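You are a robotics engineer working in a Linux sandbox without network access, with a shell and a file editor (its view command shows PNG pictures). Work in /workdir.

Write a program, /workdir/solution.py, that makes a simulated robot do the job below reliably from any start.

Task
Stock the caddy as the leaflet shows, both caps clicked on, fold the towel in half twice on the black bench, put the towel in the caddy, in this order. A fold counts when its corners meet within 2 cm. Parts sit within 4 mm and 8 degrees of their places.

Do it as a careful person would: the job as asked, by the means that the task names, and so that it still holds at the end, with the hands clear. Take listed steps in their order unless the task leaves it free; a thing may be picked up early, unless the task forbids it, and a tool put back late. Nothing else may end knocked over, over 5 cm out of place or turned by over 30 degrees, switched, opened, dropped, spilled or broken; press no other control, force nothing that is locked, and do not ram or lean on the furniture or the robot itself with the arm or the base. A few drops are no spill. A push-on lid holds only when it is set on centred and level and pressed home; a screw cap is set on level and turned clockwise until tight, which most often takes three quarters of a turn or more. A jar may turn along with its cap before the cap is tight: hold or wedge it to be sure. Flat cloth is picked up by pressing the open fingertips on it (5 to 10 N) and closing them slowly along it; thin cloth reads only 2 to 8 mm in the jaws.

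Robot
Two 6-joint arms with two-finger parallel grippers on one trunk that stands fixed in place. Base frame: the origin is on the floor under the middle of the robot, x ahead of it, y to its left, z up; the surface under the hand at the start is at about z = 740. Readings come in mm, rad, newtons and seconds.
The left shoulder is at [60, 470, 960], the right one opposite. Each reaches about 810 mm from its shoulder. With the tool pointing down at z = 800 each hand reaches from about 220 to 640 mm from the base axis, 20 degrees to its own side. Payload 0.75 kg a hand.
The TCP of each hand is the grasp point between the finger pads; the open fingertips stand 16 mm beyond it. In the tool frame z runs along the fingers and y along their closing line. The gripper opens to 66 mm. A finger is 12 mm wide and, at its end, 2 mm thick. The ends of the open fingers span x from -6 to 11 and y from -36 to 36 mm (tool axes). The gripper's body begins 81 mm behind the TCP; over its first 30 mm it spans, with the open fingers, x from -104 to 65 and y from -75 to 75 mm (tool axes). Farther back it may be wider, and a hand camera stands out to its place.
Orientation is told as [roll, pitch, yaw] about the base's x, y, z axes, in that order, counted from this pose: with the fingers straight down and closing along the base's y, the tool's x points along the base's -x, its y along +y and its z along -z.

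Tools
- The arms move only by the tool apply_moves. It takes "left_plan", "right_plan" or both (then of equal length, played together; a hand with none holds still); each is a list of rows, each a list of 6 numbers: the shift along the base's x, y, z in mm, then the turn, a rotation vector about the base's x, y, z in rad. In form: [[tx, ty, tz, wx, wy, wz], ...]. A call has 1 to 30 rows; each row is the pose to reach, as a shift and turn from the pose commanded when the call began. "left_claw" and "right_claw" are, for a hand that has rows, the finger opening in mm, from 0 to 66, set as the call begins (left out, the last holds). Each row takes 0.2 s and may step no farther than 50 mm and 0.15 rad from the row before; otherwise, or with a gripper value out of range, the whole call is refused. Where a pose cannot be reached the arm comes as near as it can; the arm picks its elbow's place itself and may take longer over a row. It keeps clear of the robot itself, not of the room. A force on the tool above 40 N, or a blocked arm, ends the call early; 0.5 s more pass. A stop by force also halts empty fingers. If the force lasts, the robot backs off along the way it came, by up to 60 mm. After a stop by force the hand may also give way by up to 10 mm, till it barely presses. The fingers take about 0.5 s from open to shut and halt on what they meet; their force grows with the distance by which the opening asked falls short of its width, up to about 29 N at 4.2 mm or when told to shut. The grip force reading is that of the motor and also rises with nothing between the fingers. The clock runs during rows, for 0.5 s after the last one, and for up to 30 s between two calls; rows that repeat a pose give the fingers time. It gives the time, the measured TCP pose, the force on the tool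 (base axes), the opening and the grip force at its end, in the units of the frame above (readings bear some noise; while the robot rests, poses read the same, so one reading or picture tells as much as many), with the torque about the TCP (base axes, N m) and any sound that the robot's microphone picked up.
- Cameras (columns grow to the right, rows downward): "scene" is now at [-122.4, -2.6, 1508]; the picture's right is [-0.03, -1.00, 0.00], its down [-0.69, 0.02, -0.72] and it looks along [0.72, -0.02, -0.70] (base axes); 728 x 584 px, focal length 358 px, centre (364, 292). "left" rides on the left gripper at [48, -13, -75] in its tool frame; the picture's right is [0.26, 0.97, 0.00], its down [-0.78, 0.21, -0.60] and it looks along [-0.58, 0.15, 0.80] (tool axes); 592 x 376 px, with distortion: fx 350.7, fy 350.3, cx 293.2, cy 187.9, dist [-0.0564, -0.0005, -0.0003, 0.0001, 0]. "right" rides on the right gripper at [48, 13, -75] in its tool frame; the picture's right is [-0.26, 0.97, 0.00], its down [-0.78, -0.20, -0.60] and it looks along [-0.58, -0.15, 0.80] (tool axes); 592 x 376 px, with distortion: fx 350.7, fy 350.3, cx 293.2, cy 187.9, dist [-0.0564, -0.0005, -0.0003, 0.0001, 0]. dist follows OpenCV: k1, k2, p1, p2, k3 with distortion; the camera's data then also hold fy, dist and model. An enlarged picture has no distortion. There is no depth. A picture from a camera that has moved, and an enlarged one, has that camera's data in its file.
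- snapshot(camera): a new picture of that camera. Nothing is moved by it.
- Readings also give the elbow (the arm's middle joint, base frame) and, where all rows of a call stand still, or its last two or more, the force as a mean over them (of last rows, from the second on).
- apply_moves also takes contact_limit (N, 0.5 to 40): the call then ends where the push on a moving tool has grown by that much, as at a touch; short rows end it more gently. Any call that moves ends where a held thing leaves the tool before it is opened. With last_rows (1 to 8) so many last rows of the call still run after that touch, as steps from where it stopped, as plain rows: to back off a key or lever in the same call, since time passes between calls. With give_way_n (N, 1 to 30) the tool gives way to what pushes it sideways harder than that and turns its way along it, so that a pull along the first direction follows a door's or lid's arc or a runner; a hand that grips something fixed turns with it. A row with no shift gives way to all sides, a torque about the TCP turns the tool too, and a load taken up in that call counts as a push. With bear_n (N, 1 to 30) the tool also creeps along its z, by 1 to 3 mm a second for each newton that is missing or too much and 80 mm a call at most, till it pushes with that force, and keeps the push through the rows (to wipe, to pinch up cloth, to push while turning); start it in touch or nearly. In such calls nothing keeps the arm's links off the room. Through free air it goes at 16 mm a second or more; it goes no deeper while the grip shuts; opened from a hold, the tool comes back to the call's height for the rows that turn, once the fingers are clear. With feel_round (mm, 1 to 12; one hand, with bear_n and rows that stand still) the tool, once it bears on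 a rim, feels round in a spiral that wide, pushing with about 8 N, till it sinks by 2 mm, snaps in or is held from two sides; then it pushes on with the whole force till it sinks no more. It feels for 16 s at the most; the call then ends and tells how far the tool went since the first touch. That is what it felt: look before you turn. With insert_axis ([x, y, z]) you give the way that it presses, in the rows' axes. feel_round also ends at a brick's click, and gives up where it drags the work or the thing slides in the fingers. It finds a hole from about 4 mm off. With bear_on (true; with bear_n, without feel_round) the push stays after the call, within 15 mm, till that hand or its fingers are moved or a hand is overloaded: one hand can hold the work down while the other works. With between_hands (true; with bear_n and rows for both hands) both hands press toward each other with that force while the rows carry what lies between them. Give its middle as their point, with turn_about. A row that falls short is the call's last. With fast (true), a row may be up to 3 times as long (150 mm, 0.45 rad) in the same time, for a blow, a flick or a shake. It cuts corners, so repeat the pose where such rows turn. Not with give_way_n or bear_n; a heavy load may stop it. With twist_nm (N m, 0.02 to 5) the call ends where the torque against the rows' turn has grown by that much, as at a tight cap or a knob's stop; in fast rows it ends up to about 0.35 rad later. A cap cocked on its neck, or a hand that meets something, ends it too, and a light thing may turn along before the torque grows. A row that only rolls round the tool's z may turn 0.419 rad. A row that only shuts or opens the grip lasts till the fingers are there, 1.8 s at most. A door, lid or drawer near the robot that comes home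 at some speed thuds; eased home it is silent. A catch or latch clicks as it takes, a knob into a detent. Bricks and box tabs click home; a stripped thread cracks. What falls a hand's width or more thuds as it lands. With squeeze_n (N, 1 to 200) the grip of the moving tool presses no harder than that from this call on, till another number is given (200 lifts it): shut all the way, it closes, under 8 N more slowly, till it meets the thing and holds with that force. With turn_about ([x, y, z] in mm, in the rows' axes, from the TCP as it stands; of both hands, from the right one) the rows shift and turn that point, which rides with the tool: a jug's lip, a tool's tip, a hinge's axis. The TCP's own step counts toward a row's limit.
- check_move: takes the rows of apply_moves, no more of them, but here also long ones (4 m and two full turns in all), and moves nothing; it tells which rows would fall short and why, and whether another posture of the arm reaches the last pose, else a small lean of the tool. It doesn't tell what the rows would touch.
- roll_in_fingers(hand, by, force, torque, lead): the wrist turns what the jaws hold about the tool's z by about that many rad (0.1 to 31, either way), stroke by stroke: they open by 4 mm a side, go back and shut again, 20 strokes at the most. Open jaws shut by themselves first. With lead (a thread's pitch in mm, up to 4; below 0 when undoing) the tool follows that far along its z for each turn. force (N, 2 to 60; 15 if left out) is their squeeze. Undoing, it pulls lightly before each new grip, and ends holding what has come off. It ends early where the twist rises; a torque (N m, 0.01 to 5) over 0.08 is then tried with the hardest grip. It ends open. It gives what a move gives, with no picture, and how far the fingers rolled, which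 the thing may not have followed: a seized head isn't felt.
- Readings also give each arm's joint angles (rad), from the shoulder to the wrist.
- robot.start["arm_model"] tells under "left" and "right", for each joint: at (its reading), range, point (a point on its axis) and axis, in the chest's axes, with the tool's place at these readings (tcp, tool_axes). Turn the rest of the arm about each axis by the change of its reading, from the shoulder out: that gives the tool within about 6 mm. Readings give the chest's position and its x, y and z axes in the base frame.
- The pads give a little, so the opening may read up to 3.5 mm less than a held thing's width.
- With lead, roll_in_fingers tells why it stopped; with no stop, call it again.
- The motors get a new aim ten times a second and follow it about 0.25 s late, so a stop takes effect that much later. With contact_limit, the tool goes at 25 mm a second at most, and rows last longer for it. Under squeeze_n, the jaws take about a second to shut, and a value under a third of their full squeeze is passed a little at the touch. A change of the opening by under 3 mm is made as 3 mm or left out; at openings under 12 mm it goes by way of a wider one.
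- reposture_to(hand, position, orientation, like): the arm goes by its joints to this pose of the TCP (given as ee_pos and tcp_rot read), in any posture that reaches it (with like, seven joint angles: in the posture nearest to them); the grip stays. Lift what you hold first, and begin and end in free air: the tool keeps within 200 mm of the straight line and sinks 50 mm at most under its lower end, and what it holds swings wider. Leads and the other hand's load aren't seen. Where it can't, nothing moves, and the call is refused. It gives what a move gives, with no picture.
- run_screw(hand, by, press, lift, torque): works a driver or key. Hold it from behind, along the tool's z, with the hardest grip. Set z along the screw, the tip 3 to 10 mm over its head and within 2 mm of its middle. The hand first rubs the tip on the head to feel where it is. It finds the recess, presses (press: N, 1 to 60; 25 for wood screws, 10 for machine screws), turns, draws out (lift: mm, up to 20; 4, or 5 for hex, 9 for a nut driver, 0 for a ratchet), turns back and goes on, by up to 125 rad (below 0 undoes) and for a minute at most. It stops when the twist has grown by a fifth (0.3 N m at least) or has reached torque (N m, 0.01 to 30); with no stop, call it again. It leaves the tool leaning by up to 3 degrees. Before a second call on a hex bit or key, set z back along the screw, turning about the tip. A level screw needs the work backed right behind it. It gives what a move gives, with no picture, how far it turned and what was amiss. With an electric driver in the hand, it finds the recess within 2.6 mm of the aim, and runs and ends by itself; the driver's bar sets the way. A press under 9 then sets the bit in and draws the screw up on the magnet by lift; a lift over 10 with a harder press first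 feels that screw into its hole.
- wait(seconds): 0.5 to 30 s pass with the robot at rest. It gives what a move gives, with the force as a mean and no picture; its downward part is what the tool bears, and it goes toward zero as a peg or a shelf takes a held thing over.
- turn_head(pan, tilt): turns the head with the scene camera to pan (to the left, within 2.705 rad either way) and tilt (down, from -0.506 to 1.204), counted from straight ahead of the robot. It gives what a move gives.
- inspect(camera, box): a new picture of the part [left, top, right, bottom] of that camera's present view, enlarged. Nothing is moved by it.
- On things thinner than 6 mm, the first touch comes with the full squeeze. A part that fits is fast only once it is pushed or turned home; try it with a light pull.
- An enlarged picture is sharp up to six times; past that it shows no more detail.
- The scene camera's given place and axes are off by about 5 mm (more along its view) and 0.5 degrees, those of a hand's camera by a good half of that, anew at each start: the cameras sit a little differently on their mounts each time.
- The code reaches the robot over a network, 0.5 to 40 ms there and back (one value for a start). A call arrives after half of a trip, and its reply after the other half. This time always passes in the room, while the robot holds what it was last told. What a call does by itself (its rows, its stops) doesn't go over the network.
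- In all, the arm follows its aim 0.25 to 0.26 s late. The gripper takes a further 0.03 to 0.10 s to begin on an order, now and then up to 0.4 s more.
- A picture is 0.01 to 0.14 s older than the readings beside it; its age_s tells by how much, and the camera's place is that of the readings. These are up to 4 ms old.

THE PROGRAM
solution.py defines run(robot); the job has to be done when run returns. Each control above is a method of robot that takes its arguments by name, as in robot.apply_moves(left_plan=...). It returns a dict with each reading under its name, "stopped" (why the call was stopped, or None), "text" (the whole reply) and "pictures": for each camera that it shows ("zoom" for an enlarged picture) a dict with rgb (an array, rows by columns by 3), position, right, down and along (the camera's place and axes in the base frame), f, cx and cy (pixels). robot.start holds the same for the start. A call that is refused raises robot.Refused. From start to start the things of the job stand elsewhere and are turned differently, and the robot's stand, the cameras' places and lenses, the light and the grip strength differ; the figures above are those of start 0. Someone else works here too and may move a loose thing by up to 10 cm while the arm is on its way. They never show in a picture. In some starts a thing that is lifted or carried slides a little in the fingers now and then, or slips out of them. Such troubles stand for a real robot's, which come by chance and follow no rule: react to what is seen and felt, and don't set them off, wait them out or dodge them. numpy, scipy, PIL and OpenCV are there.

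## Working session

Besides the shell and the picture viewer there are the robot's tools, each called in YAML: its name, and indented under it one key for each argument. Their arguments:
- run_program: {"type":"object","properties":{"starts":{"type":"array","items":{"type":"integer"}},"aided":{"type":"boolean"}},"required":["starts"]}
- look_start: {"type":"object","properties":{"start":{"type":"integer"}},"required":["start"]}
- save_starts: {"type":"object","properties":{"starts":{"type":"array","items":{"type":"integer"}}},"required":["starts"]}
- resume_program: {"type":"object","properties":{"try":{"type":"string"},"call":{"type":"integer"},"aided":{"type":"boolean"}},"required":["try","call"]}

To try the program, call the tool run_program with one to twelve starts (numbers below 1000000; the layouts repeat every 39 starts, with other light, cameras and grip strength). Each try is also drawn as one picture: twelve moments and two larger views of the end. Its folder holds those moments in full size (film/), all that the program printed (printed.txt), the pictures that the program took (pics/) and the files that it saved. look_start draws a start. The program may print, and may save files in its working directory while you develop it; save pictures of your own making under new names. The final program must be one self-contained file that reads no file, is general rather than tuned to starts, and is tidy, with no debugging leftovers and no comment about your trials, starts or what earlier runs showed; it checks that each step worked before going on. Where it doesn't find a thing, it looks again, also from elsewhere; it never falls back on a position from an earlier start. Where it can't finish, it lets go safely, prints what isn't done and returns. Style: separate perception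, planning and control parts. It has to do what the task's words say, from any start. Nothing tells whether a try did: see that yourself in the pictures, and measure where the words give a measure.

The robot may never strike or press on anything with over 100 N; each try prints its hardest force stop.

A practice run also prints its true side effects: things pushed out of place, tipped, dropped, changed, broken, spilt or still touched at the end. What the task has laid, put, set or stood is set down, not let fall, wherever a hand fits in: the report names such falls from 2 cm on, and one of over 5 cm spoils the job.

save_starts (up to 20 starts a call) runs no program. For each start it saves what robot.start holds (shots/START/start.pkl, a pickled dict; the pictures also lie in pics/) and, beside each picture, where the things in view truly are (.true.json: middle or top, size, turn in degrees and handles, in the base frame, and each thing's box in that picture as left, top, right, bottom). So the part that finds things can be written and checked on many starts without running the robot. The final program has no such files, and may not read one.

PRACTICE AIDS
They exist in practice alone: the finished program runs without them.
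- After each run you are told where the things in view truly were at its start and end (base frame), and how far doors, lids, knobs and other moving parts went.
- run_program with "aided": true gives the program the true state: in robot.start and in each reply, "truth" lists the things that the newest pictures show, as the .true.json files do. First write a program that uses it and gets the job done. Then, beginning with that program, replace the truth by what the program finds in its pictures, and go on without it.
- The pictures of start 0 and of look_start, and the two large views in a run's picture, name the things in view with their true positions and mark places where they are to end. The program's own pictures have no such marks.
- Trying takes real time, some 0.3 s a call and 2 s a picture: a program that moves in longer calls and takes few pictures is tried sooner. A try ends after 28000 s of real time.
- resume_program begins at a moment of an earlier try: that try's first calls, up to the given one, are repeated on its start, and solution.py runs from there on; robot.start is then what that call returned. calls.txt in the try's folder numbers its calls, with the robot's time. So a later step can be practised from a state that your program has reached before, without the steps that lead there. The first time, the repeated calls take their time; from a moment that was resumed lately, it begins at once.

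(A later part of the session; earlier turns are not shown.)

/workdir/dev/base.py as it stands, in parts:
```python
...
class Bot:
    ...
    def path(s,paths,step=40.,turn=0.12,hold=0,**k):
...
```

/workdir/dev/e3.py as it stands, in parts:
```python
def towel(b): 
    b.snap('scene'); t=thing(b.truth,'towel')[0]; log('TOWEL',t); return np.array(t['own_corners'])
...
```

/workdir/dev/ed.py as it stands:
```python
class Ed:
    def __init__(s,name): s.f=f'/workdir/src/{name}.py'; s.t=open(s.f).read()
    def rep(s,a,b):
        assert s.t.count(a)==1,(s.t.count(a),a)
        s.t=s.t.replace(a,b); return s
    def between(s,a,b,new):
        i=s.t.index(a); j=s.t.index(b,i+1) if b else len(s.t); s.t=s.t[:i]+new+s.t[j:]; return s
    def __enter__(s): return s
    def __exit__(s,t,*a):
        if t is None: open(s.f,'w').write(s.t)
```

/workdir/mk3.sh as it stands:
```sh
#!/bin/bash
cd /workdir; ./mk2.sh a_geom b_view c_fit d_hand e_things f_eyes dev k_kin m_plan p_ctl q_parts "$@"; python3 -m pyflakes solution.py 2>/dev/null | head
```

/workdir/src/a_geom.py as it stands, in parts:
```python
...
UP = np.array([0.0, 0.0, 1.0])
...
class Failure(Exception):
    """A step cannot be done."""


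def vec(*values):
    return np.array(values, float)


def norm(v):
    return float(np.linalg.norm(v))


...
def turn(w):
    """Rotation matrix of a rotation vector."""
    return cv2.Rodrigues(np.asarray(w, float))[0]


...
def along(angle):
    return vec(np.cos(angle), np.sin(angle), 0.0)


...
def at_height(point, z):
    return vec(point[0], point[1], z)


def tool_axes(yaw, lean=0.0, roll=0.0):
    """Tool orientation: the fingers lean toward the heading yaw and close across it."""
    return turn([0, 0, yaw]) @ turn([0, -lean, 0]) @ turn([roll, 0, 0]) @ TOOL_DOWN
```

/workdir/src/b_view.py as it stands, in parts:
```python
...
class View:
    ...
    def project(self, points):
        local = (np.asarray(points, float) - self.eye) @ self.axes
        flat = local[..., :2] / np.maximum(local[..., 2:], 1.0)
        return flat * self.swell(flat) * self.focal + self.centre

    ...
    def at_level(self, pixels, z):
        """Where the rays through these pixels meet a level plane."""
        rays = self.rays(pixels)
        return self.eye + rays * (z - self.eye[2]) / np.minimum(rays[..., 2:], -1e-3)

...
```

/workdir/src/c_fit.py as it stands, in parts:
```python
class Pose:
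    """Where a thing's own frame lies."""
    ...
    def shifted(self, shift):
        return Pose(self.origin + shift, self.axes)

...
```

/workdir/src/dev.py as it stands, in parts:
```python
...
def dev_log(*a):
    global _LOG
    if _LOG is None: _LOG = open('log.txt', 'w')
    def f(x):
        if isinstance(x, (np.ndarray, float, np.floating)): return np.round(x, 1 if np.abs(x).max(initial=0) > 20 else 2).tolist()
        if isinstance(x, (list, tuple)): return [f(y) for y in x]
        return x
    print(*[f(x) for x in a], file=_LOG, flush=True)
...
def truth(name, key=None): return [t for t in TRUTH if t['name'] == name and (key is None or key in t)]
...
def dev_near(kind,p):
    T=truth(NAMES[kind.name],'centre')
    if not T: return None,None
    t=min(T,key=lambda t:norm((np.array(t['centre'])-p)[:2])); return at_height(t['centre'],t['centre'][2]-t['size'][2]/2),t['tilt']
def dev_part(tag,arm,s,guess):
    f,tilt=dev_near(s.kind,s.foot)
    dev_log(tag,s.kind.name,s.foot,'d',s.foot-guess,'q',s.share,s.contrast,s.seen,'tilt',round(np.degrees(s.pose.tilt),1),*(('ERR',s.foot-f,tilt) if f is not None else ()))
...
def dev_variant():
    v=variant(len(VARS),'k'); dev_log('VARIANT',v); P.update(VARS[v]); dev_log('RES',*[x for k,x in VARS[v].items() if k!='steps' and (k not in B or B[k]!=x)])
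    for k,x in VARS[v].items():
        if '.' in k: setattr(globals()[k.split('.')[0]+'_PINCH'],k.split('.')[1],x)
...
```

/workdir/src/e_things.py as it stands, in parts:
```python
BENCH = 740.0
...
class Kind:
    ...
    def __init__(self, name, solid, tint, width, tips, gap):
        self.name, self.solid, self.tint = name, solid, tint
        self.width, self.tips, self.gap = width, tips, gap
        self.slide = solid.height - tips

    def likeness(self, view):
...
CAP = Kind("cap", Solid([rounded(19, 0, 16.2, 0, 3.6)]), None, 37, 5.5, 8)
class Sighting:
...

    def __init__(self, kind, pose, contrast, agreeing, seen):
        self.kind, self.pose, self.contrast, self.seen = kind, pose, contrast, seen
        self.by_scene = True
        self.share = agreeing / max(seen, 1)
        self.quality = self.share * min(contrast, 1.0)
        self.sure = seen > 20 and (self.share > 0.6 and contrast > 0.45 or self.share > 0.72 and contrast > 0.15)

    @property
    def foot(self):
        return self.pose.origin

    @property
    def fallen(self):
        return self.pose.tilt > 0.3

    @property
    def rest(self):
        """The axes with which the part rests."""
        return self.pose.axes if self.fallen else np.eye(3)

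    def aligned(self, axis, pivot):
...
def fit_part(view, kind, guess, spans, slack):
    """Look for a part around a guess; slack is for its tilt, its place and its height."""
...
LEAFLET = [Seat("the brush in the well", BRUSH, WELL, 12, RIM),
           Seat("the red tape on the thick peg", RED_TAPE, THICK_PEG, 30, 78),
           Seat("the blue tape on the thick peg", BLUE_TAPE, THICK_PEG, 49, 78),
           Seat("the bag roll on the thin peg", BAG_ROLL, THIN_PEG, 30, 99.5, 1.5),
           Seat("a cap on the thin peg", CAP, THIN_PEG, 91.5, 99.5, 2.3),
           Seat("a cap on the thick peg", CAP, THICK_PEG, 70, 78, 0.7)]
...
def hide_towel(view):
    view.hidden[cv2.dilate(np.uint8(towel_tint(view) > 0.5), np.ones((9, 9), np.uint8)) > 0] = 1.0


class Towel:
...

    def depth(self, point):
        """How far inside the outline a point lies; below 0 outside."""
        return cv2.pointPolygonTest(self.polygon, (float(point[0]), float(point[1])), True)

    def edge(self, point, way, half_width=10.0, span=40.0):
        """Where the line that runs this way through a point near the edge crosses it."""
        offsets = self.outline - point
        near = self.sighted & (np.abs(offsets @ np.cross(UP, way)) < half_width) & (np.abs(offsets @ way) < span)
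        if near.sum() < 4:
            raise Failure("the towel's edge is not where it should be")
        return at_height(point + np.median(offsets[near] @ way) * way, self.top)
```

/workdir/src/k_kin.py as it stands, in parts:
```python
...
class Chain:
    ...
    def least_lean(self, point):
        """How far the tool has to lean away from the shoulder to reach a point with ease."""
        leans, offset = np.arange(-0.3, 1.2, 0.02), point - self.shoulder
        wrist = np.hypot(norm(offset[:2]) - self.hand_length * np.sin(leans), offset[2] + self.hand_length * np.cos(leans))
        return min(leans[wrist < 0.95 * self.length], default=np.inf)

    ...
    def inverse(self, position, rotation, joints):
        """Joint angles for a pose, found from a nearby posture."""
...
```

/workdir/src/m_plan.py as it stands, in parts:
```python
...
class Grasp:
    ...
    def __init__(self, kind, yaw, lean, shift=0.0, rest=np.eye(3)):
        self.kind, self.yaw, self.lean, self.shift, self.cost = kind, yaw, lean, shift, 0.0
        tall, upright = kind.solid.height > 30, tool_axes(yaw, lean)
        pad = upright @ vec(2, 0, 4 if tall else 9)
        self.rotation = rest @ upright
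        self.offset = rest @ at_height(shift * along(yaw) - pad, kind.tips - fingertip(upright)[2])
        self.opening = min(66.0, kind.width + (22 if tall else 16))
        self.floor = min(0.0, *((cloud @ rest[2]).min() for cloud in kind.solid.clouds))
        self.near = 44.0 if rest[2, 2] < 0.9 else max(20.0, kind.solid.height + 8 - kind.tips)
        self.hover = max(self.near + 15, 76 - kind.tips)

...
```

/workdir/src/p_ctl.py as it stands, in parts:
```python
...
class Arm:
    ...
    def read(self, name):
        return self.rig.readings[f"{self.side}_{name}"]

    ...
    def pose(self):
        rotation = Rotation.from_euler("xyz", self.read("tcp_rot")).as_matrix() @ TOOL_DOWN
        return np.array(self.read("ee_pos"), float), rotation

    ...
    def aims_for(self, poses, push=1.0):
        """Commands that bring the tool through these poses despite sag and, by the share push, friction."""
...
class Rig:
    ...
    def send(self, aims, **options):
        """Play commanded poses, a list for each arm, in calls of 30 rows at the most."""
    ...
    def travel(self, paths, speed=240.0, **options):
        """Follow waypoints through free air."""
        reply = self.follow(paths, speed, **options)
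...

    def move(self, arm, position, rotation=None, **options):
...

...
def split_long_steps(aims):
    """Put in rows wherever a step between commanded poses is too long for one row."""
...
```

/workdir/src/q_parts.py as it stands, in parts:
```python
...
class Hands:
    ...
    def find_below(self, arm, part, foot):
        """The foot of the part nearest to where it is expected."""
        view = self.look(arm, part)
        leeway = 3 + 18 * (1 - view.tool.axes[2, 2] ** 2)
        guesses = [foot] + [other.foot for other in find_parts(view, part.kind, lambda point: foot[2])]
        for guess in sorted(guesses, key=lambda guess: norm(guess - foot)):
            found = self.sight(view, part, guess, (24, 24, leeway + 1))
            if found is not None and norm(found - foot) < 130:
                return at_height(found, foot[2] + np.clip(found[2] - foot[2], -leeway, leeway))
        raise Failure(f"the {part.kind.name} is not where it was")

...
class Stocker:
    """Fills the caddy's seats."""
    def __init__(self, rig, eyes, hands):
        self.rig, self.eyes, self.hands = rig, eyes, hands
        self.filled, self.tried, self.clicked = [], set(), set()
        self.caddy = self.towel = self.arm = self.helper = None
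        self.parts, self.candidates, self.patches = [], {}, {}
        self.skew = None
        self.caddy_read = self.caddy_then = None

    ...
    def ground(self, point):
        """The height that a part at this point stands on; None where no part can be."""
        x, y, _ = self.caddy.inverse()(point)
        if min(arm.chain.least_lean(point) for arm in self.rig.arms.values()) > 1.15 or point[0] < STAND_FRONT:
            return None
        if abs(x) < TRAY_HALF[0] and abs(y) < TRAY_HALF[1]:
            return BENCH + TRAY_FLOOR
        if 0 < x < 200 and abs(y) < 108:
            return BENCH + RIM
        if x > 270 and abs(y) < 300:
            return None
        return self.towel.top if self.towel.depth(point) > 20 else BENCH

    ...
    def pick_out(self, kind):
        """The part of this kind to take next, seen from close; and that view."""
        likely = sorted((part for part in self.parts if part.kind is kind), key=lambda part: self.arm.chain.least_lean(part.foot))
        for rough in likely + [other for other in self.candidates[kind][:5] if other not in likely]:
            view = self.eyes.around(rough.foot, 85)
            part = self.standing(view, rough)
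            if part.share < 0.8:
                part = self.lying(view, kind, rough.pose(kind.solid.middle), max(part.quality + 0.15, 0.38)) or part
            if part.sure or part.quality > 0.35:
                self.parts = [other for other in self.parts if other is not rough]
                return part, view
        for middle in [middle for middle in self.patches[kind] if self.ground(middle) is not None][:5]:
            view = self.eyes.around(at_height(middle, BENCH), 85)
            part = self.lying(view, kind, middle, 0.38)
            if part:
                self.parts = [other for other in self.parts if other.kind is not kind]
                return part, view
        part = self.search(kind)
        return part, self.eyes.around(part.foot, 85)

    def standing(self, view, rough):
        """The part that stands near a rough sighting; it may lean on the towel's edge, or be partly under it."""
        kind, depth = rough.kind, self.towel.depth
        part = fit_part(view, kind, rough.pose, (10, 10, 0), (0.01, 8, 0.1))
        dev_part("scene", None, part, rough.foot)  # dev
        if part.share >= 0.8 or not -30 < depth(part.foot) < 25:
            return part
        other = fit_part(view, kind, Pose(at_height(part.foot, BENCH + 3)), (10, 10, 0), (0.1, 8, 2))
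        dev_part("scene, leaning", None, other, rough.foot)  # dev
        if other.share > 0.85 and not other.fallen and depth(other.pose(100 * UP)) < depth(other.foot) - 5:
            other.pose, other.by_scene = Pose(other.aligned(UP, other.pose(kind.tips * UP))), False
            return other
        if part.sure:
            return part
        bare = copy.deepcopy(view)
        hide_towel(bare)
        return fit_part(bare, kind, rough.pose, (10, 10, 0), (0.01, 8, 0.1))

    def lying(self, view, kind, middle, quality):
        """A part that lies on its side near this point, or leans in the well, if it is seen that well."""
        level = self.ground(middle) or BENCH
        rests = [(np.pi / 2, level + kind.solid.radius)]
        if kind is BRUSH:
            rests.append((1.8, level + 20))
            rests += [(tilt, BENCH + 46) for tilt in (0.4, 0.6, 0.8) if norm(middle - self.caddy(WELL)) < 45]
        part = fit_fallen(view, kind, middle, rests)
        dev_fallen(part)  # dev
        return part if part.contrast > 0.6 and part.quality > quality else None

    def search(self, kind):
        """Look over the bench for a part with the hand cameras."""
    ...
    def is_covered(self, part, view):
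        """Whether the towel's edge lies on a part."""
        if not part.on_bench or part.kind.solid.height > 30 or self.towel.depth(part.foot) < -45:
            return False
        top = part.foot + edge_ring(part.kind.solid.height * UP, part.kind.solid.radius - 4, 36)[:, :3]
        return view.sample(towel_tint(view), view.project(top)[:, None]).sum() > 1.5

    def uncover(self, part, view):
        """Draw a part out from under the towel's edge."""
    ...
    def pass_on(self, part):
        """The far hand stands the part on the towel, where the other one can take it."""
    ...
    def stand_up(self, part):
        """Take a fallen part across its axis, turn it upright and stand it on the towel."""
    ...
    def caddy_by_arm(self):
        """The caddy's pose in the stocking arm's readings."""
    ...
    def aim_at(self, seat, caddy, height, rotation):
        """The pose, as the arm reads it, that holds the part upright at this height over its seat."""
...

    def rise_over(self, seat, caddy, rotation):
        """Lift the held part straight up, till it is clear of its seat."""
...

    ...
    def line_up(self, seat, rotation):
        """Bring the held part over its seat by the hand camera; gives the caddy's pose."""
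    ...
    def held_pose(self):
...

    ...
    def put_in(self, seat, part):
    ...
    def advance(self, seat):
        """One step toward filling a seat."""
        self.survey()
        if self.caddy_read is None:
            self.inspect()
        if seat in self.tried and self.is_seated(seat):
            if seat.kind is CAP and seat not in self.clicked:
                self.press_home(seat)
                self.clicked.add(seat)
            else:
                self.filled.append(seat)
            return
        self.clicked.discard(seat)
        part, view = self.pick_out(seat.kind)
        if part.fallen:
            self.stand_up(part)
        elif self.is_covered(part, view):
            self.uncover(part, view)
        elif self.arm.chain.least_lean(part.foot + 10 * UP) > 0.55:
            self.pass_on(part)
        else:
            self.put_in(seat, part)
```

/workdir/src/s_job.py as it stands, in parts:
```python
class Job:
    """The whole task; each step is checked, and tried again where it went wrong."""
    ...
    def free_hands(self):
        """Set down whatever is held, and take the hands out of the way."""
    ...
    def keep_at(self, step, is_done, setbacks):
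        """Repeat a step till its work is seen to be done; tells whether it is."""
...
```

```bash
cd /workdir && cat > dev/caps.py <<'P'
import glob,re,ast,sys,numpy as np
rows=[]
vecof=lambda l,k=0: np.array(ast.literal_eval(re.findall(r'(\[[-\d., ]*\])',l)[k]))
for f in sorted(sum([glob.glob(f'/workdir/runs/{n}*/log.txt') for n in sys.argv[1:]],[])):
    L=open(f).read().split('\n')
    for i,l in enumerate(L):
        if l.startswith('line up miss') and any('held cap' in x for x in L[i-4:i]):
            nxt=[x for x in L[i+1:i+6] if x.startswith(' #')]; prv=[x for x in L[i-9:i] if x.startswith(' #')][-1]
            if len(nxt)>=2 and 'bear_n' in nxt[1] and L[i+1].startswith('true miss'):
                m=vecof(l); t=vecof(L[i+1]); p0,p1,p2=vecof(prv),vecof(nxt[0]),vecof(nxt[1])
                w=re.search(r'touch: (\[.*?\])',nxt[1]); w=np.array(ast.literal_eval(w[1])) if w else np.zeros(3)
                dt=float(nxt[1].split()[2])-float(nxt[0].split()[2]); thin=p0[2]>858
                sh=np.array([2.3 if thin else .7,0,0]); touch=p2-w-p0
                rows.append((round((t+touch)[2],1),f.split('/')[-2].replace('start',''),'thin ' if thin else 'thick',round(p0[0]),'est',(m-sh)[:2].round(1),'true',t[:2].round(1),'desc',(p1-p0).round(1),'touch',touch[:2].round(1),'at true',(t+touch)[:2].round(1),'went',w,round(dt,1),'snap' in nxt[1],'2nd' if 'bear_n' in nxt[2] else '', 'snap' in nxt[2] or ''))
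np.set_printoptions(formatter={'float':lambda x:f'{x:4.1f}'})
for r in sorted(rows,key=lambda r:r[0]): print(*r)
P
python3 dev/caps.py 068 069 070 075
```

```text
0.3 068_1001 thick 578 est [-0.1 -0.8] true [-0.4  0.2] desc [-0.6  1.0 -6.3] touch [ 0.1  1.1] at true [-0.3  1.3] went [-0.1  0.2 -0.9] 2.5 True  
0.4 070_5 thick 620 est [-1.5  0.6] true [-1.4  0.0] desc [ 0.7 -0.2 -7.7] touch [ 2.0 -0.5] at true [ 0.6 -0.5] went [-0.4 -0.1 -1.0] 2.2 True  
0.5 070_29 thick 672 est [-0.7  0.8] true [-0.4  2.0] desc [-1.1 -0.6 -7.1] touch [ 0.1 -1.1] at true [-0.3  0.9] went [-0.2  0.1 -1.5] 3.3 True  
0.5 075_2004 thick 622 est [-0.6 -0.8] true [-1.4 -1.0] desc [-0.7  0.9 -6.5] touch [ 0.9  1.2] at true [-0.5  0.2] went [-0.1 -0.4 -1.0] 2.2 True  
0.6 068_1004 thick 675 est [ 0.2  0.9] true [ 1.6  0.0] desc [-1.4 -1.2 -10.7] touch [-0.8 -0.9] at true [ 0.8 -0.9] went [ 0.8  0.5 -2.6] 3.5 True  
0.6 070_1001 thick 574 est [ 0.2 -0.4] true [-0.4 -1.0] desc [-1.6 -0.4 -9.8] touch [ 0.0  0.1] at true [-0.4 -0.9] went [-0.2  0.1 -1.3] 3.9 True  
0.7 070_3 thick 523 est [ 0.2  0.2] true [-0.4  1.0] desc [-1.5 -0.2 -6.9] touch [-0.1 -0.3] at true [-0.5  0.7] went [ 0.1 -0.3 -1.0] 2.4 True  
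0.7 075_2005 thin  573 est [-2.3  0.3] true [-0.4  1.6] desc [ 0.9 -0.7 -6.7] touch [ 0.5 -0.5] at true [ 0.1  1.1] went [-0.5  0.1 -1.0] 2.1 True  
0.8 070_1004 thick 669 est [-1.0 -0.8] true [-0.3 -0.2] desc [-0.3  0.8 -6.4] touch [ 0.7  0.5] at true [ 0.4  0.3] went [-0.2  0.3 -1.6] 2.8 True  
0.8 070_12 thick 625 est [-0.6 -0.5] true [ 0.6 -1.0] desc [-1.0  0.5 -7.6] touch [-0.2  0.6] at true [ 0.4 -0.4] went [-0.3 -0.2 -0.9] 1.9 True  
0.8 070_21 thick 575 est [-0.7  0.2] true [-0.4  0.0] desc [-0.1 -0.9 -6.4] touch [ 0.4 -0.4] at true [-0.0 -0.4] went [-0.3  0.3 -1.2] 2.4 True  
0.9 075_2000 thick 618 est [-1.0 -0.8] true [-0.4 -2.0] desc [ 0.5  1.0 -5.7] touch [ 0.4  1.1] at true [-0.0 -0.9] went [-0.5 -0.1 -0.9] 2.1 True  
0.9 075_2008 thick 574 est [-0.6 -0.1] true [ 0.6  0.0] desc [-0.7 -0.4 -7.5] touch [-0.6 -0.3] at true [-0.0 -0.3] went [-0.4  0.0 -1.0] 2.4 True  
1.0 075_2006 thick 623 est [-0.6  0.9] true [-1.4  0.2] desc [-0.9 -1.2 -6.4] touch [ 0.3 -1.2] at true [-1.1 -1.0] went [ 0.3 -0.2 -1.6] 3.0 True  
1.1 075_2004 thin  624 est [-3.0 -0.4] true [-0.4 -1.4] desc [ 0.4  1.4 -9.0] touch [ 0.2  1.6] at true [-0.2  0.2] went [-0.2  0.1 -0.8] 3.1 True  
1.1 075_2006 thin  617 est [-2.6 -0.0] true [ 0.6 -0.4] desc [-1.0  1.0 -8.0] touch [ 0.8  1.7] at true [ 1.4  1.3] went [ 0.9 -0.2 -1.3] 4.2 True  
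1.2 070_21 thin  572 est [-1.6 -0.4] true [-1.4 -1.4] desc [ 0.8 -0.1 -4.2] touch [ 1.1  1.6] at true [-0.3  0.2] went [-0.3  0.3 -1.0] 2.6 True  
1.2 075_2009 thick 621 est [-0.9  0.6] true [-0.4  1.0] desc [-0.5 -0.6 -9.1] touch [ 0.4 -0.5] at true [-0.0  0.5] went [-0.2 -0.4 -0.9] 2.2 True  
1.3 070_6 thin  674 est [-3.2  0.5] true [-1.4  0.6] desc [ 0.4  0.1 -6.6] touch [ 1.4  0.4] at true [-0.0  1.0] went [-0.2  0.2 -0.9] 2.4 True  
1.3 075_2008 thin  572 est [-2.2 -1.1] true [-0.4 -0.4] desc [-0.2  0.6 -8.2] touch [ 0.2  0.6] at true [-0.2  0.2] went [ 0.2  0.1 -0.7] 2.1 True  
1.4 075_2000 thin  620 est [-1.1 -0.4] true [-1.4 -2.4] desc [-0.9  1.8 -6.8] touch [ 0.6  2.0] at true [-0.8 -0.4] went [-0.4 -0.2 -0.9] 2.3 True  
1.5 070_1002 thin  621 est [-1.7  0.9] true [-0.4  0.6] desc [-0.2 -0.5 -7.2] touch [ 0.4 -0.4] at true [-0.0  0.2] went [-0.3  0.3 -1.0] 2.4 True  
1.5 075_2007 thin  524 est [-2.6  0.0] true [-1.4  0.6] desc [ 0.3 -0.5 -5.9] touch [ 0.5  0.1] at true [-0.9  0.7] went [-0.2  0.0 -1.4] 2.4 True  
1.7 075_2003 thin  574 est [-1.7 -1.0] true [ 0.6 -1.4] desc [-0.7  1.3 -5.8] touch [-0.4  1.8] at true [ 0.2  0.4] went [-0.4  0.2 -0.9] 2.1 True  
1.8 075_2010 thin  573 est [-1.7  0.4] true [-1.4 -0.4] desc [ 0.6 -0.1 -7.9] touch [ 0.7  0.6] at true [-0.7  0.2] went [ 0.1  0.4 -1.0] 2.6 True  
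1.9 070_12 thin  622 est [-2.8  0.5] true [-1.4 -0.4] desc [-0.3 -0.4 -5.6] touch [ 1.5  1.4] at true [ 0.1  1.0] went [-0.3  0.0 -1.1] 2.4 True  
1.9 070_36 thin  524 est [-3.5  0.2] true [-2.4 -1.4] desc [ 2.0  0.8 -3.8] touch [ 2.2  1.3] at true [-0.2 -0.1] went [-0.3  0.2 -1.2] 2.7 True  
5.6 075_2010 thick 573 est [-0.3 -0.5] true [-0.4 -1.0] desc [ 0.2  0.4 -5.6] touch [ 0.6  1.4] at true [ 0.2  0.4] went [-0.5 -0.1 -6.4] 3.2 True  
5.8 070_1002 thick 624 est [ 0.4 -0.4] true [ 0.6 -1.0] desc [-1.4  1.5 -6.3] touch [-0.2  1.7] at true [ 0.4  0.7] went [ 0.8 -0.5 -6.4] 6.7 False 2nd True
5.9 075_2005 thick 570 est [-0.9 -0.1] true [-0.4  1.0] desc [-0.7 -0.3 -10.0] touch [ 1.3  0.1] at true [ 0.9  1.1] went [-0.4 -0.6 -8.9] 3.8 True  
6.0 075_2002 thin  620 est [-2.8 -1.0] true [-2.4 -0.4] desc [ 1.2 -1.2 -4.0] touch [ 3.2  0.8] at true [ 0.8  0.4] went [ 0.6  0.4 -6.2] 3.4 False 2nd True
6.3 070_6 thick 675 est [-1.1 -0.6] true [-0.4  0.0] desc [-0.6  1.2 -6.4] touch [ 0.9  1.2] at true [ 0.5  1.2] went [ 0.2 -0.4 -8.0] 3.3 True  
6.7 068_1001 thin  577 est [-2.0 -1.0] true [-0.4 -0.4] desc [ 0.0  1.1 -8.7] touch [ 0.3  0.8] at true [-0.1  0.4] went [-0.2  0.5 -6.6] 3.8 False 2nd True
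6.7 075_2007 thick 520 est [-1.1 -0.3] true [-0.4  0.0] desc [ 0.3  0.7 -5.7] touch [ 0.2  1.4] at true [-0.2  1.4] went [ 0.2 -0.3 -7.5] 2.8 True  
6.9 070_29 thin  672 est [-3.2 -0.9] true [-0.4 -0.4] desc [ 0.4 -0.2 -4.6] touch [ 1.2  0.4] at true [ 0.8 -0.0] went [ 0.9  0.3 -6.6] 3.0 True  
7.4 070_36 thick 525 est [-0.9  0.8] true [-0.4  0.0] desc [ 0.6 -2.0 -5.1] touch [ 1.0 -1.8] at true [ 0.6 -1.8] went [-0.7  1.9 -7.8] 3.0 True  
7.6 070_28 thick 626 est [-0.4 -0.9] true [ 1.6 -1.0] desc [-0.3  2.6 -5.4] touch [ 0.0  3.0] at true [ 1.6  2.0] went [-2.5 -2.0 -8.0] 4.6 True  
7.8 075_2007 thick 527 est [-1.2  0.7] true [-0.4  1.0] desc [ 2.9 -0.7 -4.7] touch [ 5.9  0.1] at true [ 5.5  1.1] went [ 8.8  2.0 -6.0] 17.9 False  
7.9 075_2009 thin  619 est [-3.1  0.2] true [-3.4  0.6] desc [-0.1 -0.4 -7.3] touch [ 0.1 -0.4] at true [-3.3  0.2] went [ 2.3  0.1 -8.0] 2.8 True  
8.0 070_1004 thin  676 est [-3.0 -1.1] true [ 0.6 -2.4] desc [ 0.6 -0.3 -7.8] touch [ 0.9 -1.0] at true [ 1.5 -3.4] went [-5.8  1.4 -8.0] 7.2 True  
8.1 075_2001 thin  624 est [-2.5 -0.2] true [-1.4 -0.4] desc [ 0.6 -0.5 -5.4] touch [ 0.6 -0.2] at true [-0.8 -0.6] went [16.5  1.1 -10.3] 18.5 False  
8.1 075_2011 thin  574 est [-1.2 -0.0] true [-0.4 -0.4] desc [-1.7 -1.6 -8.3] touch [-1.4 -1.5] at true [-1.8 -1.9] went [ 2.0  2.5 -8.0] 8.6 True  
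8.2 070_3 thin  522 est [-2.2 -0.3] true [-1.4  0.6] desc [ 1.9  1.8 -3.8] touch [ 2.0  1.8] at true [ 0.6  2.4] went [-0.5 -1.6 -7.6] 4.9 True  
8.2 075_2001 thin  612 est [-2.2  0.4] true [ 1.2 -12.6] desc [-1.0 -0.9 -5.6] touch [ 1.6  1.6] at true [ 2.7 -11.0] went [-14.9 -29.5 -70.0] 19.0 False  
8.3 075_2006 thin  623 est [-2.6 -0.4] true [-2.4 -0.4] desc [ 0.8 -1.2 -4.8] touch [ 5.1 -0.6] at true [ 2.7 -1.0] went [ 4.6  1.3 -5.1] 6.3 False  
8.4 070_1001 thin  575 est [-2.1 -0.6] true [ 0.6 -0.4] desc [ 1.2 -0.1 -3.6] touch [ 2.0 -0.2] at true [ 2.6 -0.6] went [-4.9  0.8 -7.8] 7.9 True  
8.6 070_5 thin  621 est [-3.0  0.6] true [-1.4 -0.4] desc [ 0.6 -1.5 -6.8] touch [ 1.1 -1.6] at true [-0.3 -2.0] went [-0.2  2.4 -8.2] 5.0 True  
8.7 070_28 thin  624 est [-2.8 -0.8] true [-2.4 -1.4] desc [ 3.5  1.1 -4.3] touch [ 7.2  1.9] at true [ 4.8  0.5] went [-6.5  0.7 -8.0] 7.4 True  
8.7 075_2001 thin  611 est [-1.2  0.3] true [ 0.1 -11.6] desc [ 0.3 -1.7 -4.7] touch [ 2.3 -2.4] at true [ 2.4 -14.0] went [ 1.1  0.9 -0.4] 17.5 False  
8.8 068_1004 thin  674 est [-1.5  1.0] true [ 1.6  0.6] desc [-0.5 -1.4 -5.8] touch [ 0.4 -2.6] at true [ 2.0 -2.0] went [-3.3  1.9 -10.2] 10.7 True  
11.5 075_2001 thin  600 est [ 2.8  2.5] true [-10.8 -14.8] desc [ 1.8  0.0  1.3] touch [ 2.0  0.6] at true [-8.8 -14.2] went [-4.5 -1.9 -11.9] 14.6 False  
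```

```bash
cd /workdir && python3 - <<'P'
import sys; sys.path.insert(0,'dev')
from ed import Ed
with Ed('a_geom') as e:
    e.rep('''    """A step cannot be done."""
''','''    """A step cannot be done."""


class NotThere(Failure):
    """The hand camera does not bear out what the scene camera saw."""
''')
with Ed('q_parts') as e:
    e.rep('raise Failure(f"the {part.kind.name} is not where it was")','raise NotThere(f"the {part.kind.name} is not where it was")')
    e.between('    def standing(self, view, rough):','    def lying(self','''    def standing(self, view, rough):
        """The part that stands near a rough sighting; it may be propped on the towel's edge, or partly under it."""
        kind, depth = rough.kind, self.towel.depth
        part = fit_part(view, kind, rough.pose, (10, 10, 0), (0.01, 8, 0.1))
        dev_part("scene", None, part, rough.foot)  # dev
        at_edge = -30 < depth(part.foot) < 25
        if part.share < 0.8:
            loose = fit_part(view, kind, part.pose, (10, 10, 0), (0.1, 8, 10))
            dev_part("scene, loose", None, loose, rough.foot)  # dev
            if loose.share > 0.85 and not loose.fallen:
                propped = at_edge and depth(part.foot + 100 * loose.pose.axes[:, 2]) < depth(part.foot) - 6
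                level = BENCH + 3.5 if propped else part.foot[2]
                waist = view.at_level(view.project(loose.pose(kind.tips * UP)), level + kind.tips)
                loose.pose, loose.by_scene = Pose(at_height(waist, level)), not propped
                return loose
        if at_edge and not part.sure:
            bare = copy.deepcopy(view)
            hide_towel(bare)
            return fit_part(bare, kind, rough.pose, (10, 10, 0), (0.01, 8, 0.1))
        return part

''')
    e.rep('''            if part.share < 0.8:
                part = self.lying(view, kind, rough.pose(kind.solid.middle), max(part.quality + 0.15, 0.38)) or part
''','''            middle = rough.pose(kind.solid.middle)
            mistaken = self.mistaken if self.mistaken and norm(self.mistaken.middle - middle) < 30 else None
            if mistaken and not mistaken.fallen:
                part = self.lying(view, kind, middle, 0.38) or part
            elif not mistaken and part.share < 0.8 and kind.tall:
                part = self.lying(view, kind, middle, max(part.quality + 0.15, 0.38)) or part
''')
    e.rep('''        self.skew = None
''','''        self.skew = self.mistaken = None
''')
    e.between('''        if part.fallen:
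            self.stand_up(part)''',None,'''        self.mistaken = None
        try:
            if part.fallen:
                self.stand_up(part)
            elif self.is_covered(part, view):
                self.uncover(part, view)
            elif self.arm.chain.least_lean(part.foot + 10 * UP) > 0.55:
                self.pass_on(part)
            else:
                self.put_in(seat, part)
        except NotThere:
            self.mistaken = part
            raise
''')
    e.rep('part.kind.solid.height > 30 or','part.kind.tall or')
    e.rep('return self.towel.top if self.towel.depth(point) > 20 else BENCH','return self.towel.top if self.towel.depth(point, bridged=True) > 9 else BENCH')
with Ed('e_things') as e:
    e.rep('''        self.slide = solid.height - tips
''','''        self.slide, self.tall = solid.height - tips, solid.height > 2 * solid.radius
''')
    e.rep('''    @property
    def fallen(self):''','''    @property
    def middle(self):
        return self.pose(self.kind.solid.middle)

    @property
    def fallen(self):''')
    e.between('    def depth(self, point):','    def edge(self','''    def depth(self, point, bridged=False):
        """How far inside the outline a point lies, below 0 outside; bridged leaves out the notches that parts make."""
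        polygon = cv2.convexHull(self.polygon) if bridged else self.polygon
        return cv2.pointPolygonTest(polygon, (float(point[0]), float(point[1])), True)

''')
with Ed('m_plan') as e:
    e.rep('''        tall, upright = kind.solid.height > 30, tool_axes(yaw, lean)
        pad = upright @ vec(2, 0, 4 if tall else 9)''','''        upright = tool_axes(yaw, lean)
        pad = upright @ vec(2, 0, 4 if kind.tall else 9)''')
    e.rep('(22 if tall else 16)','(22 if kind.tall else 16)')
with Ed('q_parts') as e:
    e.rep('middle = rough.pose(kind.solid.middle)\n            mistaken = self.mistaken if self.mistaken and norm(self.mistaken.middle - middle) < 30 else None','mistaken = self.mistaken if self.mistaken and norm(self.mistaken.middle - rough.middle) < 30 else None')
    e.rep('self.lying(view, kind, middle, 0.38) or part','self.lying(view, kind, rough.middle, 0.38) or part')
    e.rep('self.lying(view, kind, middle, max(','self.lying(view, kind, rough.middle, max(')
P
sed -n '/def trailing/,/^$/p' src/k_kin.py
cat > src/x_cap.py <<'P'
_click = Stocker.click_on
def dev_click(self, seat, caddy, rotation):
    arm, rig = self.arm, self.rig
    rng = np.random.default_rng(rig.calls)
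    def err(c, h):
        return arm.pose()[0] - self.aim_at(seat, c, seat.top + h, rotation)[0]
    for trial in range(8):
        if trial:
            self.rise_over(seat, caddy, rotation)
            rig.travel({arm: [(arm.pose()[0] + [-25, rng.uniform(-8, 8), 0], arm.pose()[1])]}, 150)
            rig.travel({arm: [self.aim_at(seat, self.caddy_by_arm(), seat.top + 16, rotation)]}, 150)
            caddy = self.line_up(seat, rotation)
        if arm.opening < 30 or (Pose(*arm.pose()) @ arm.held.pose).tilt > 0.3: break
        variant = 'AB'[trial % 2]
        aside = 2.6 * along(rng.uniform(0, 6.28)) * (trial >= 4)
        c = caddy.shifted(aside); E = []
        for h in ((14, 7, 2) if variant == 'A' else (2.5,)) + (-5,):
            rig.move(arm, *self.aim_at(seat, c, seat.top + h, rotation), speed=40); E.append(err(c, h))
        W = []
        for k in range(2):
            if err(c, 0)[2] < -2.5: break
            position, axes = self.aim_at(seat, c, seat.top, rotation); position[2] = arm.pose()[0][2] - 1
            ring = [(position + min(1 + 0.2 * i, 3.2) * along(i * 0.7), axes) for i in range(19)] + [(position, axes)]
            rig.send(split_long_steps({arm: arm.aims_for(ring)})); W.append(err(c, 0))
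        before = arm.held.pose.axes[:, 2]; part = self.held_pose(); t = truth('caddy', 'top')
        Pc = Pose(at_height(t[0]['top'], 740), turn(np.radians(t[0]['yaw'] + 90) * UP)); f, tilt = dev_near(CAP, Pc(seat.foot))
        dev_log('CAP', variant, 'thin' if seat.top > 90 else 'thick', [aside[:2], E, W, Pc.inverse()(f) - seat.foot, np.degrees(norm(arm.held.pose.axes[:, 2] - before)), err(caddy, 0)])
    self.rise_over(seat, caddy, rotation)
    return _click(self, seat, self.line_up(seat, rotation), rotation)
Stocker.click_on = dev_click
def run(robot):
    dev_variant()
    job=Job(robot); st=job.stocker
    job.keep_at(job.prepare, lambda: job.folder.known, 2)
    for seat in LEAFLET:
        if not job.keep_at(lambda: st.advance(seat), lambda: seat in st.filled, 5): break
    job.free_hands()
P
./mk3.sh r_cloth x_v s_job x_cap
```

```text
    def trailing(self, position):
        """Per joint: its sag under gravity, and half the width of its friction band."""
        radius = norm((position - self.shoulder)[:2])
        sag = vec(0, 1.5 + 0.036 * radius, 9.5, 0, 1.5, 0)
        band = vec(4.5, 0.5 + 0.024 * radius, 8.5, 2.5, 2.0, 4.0)
        return sag / 1000, band / 1000

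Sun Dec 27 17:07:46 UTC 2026
```

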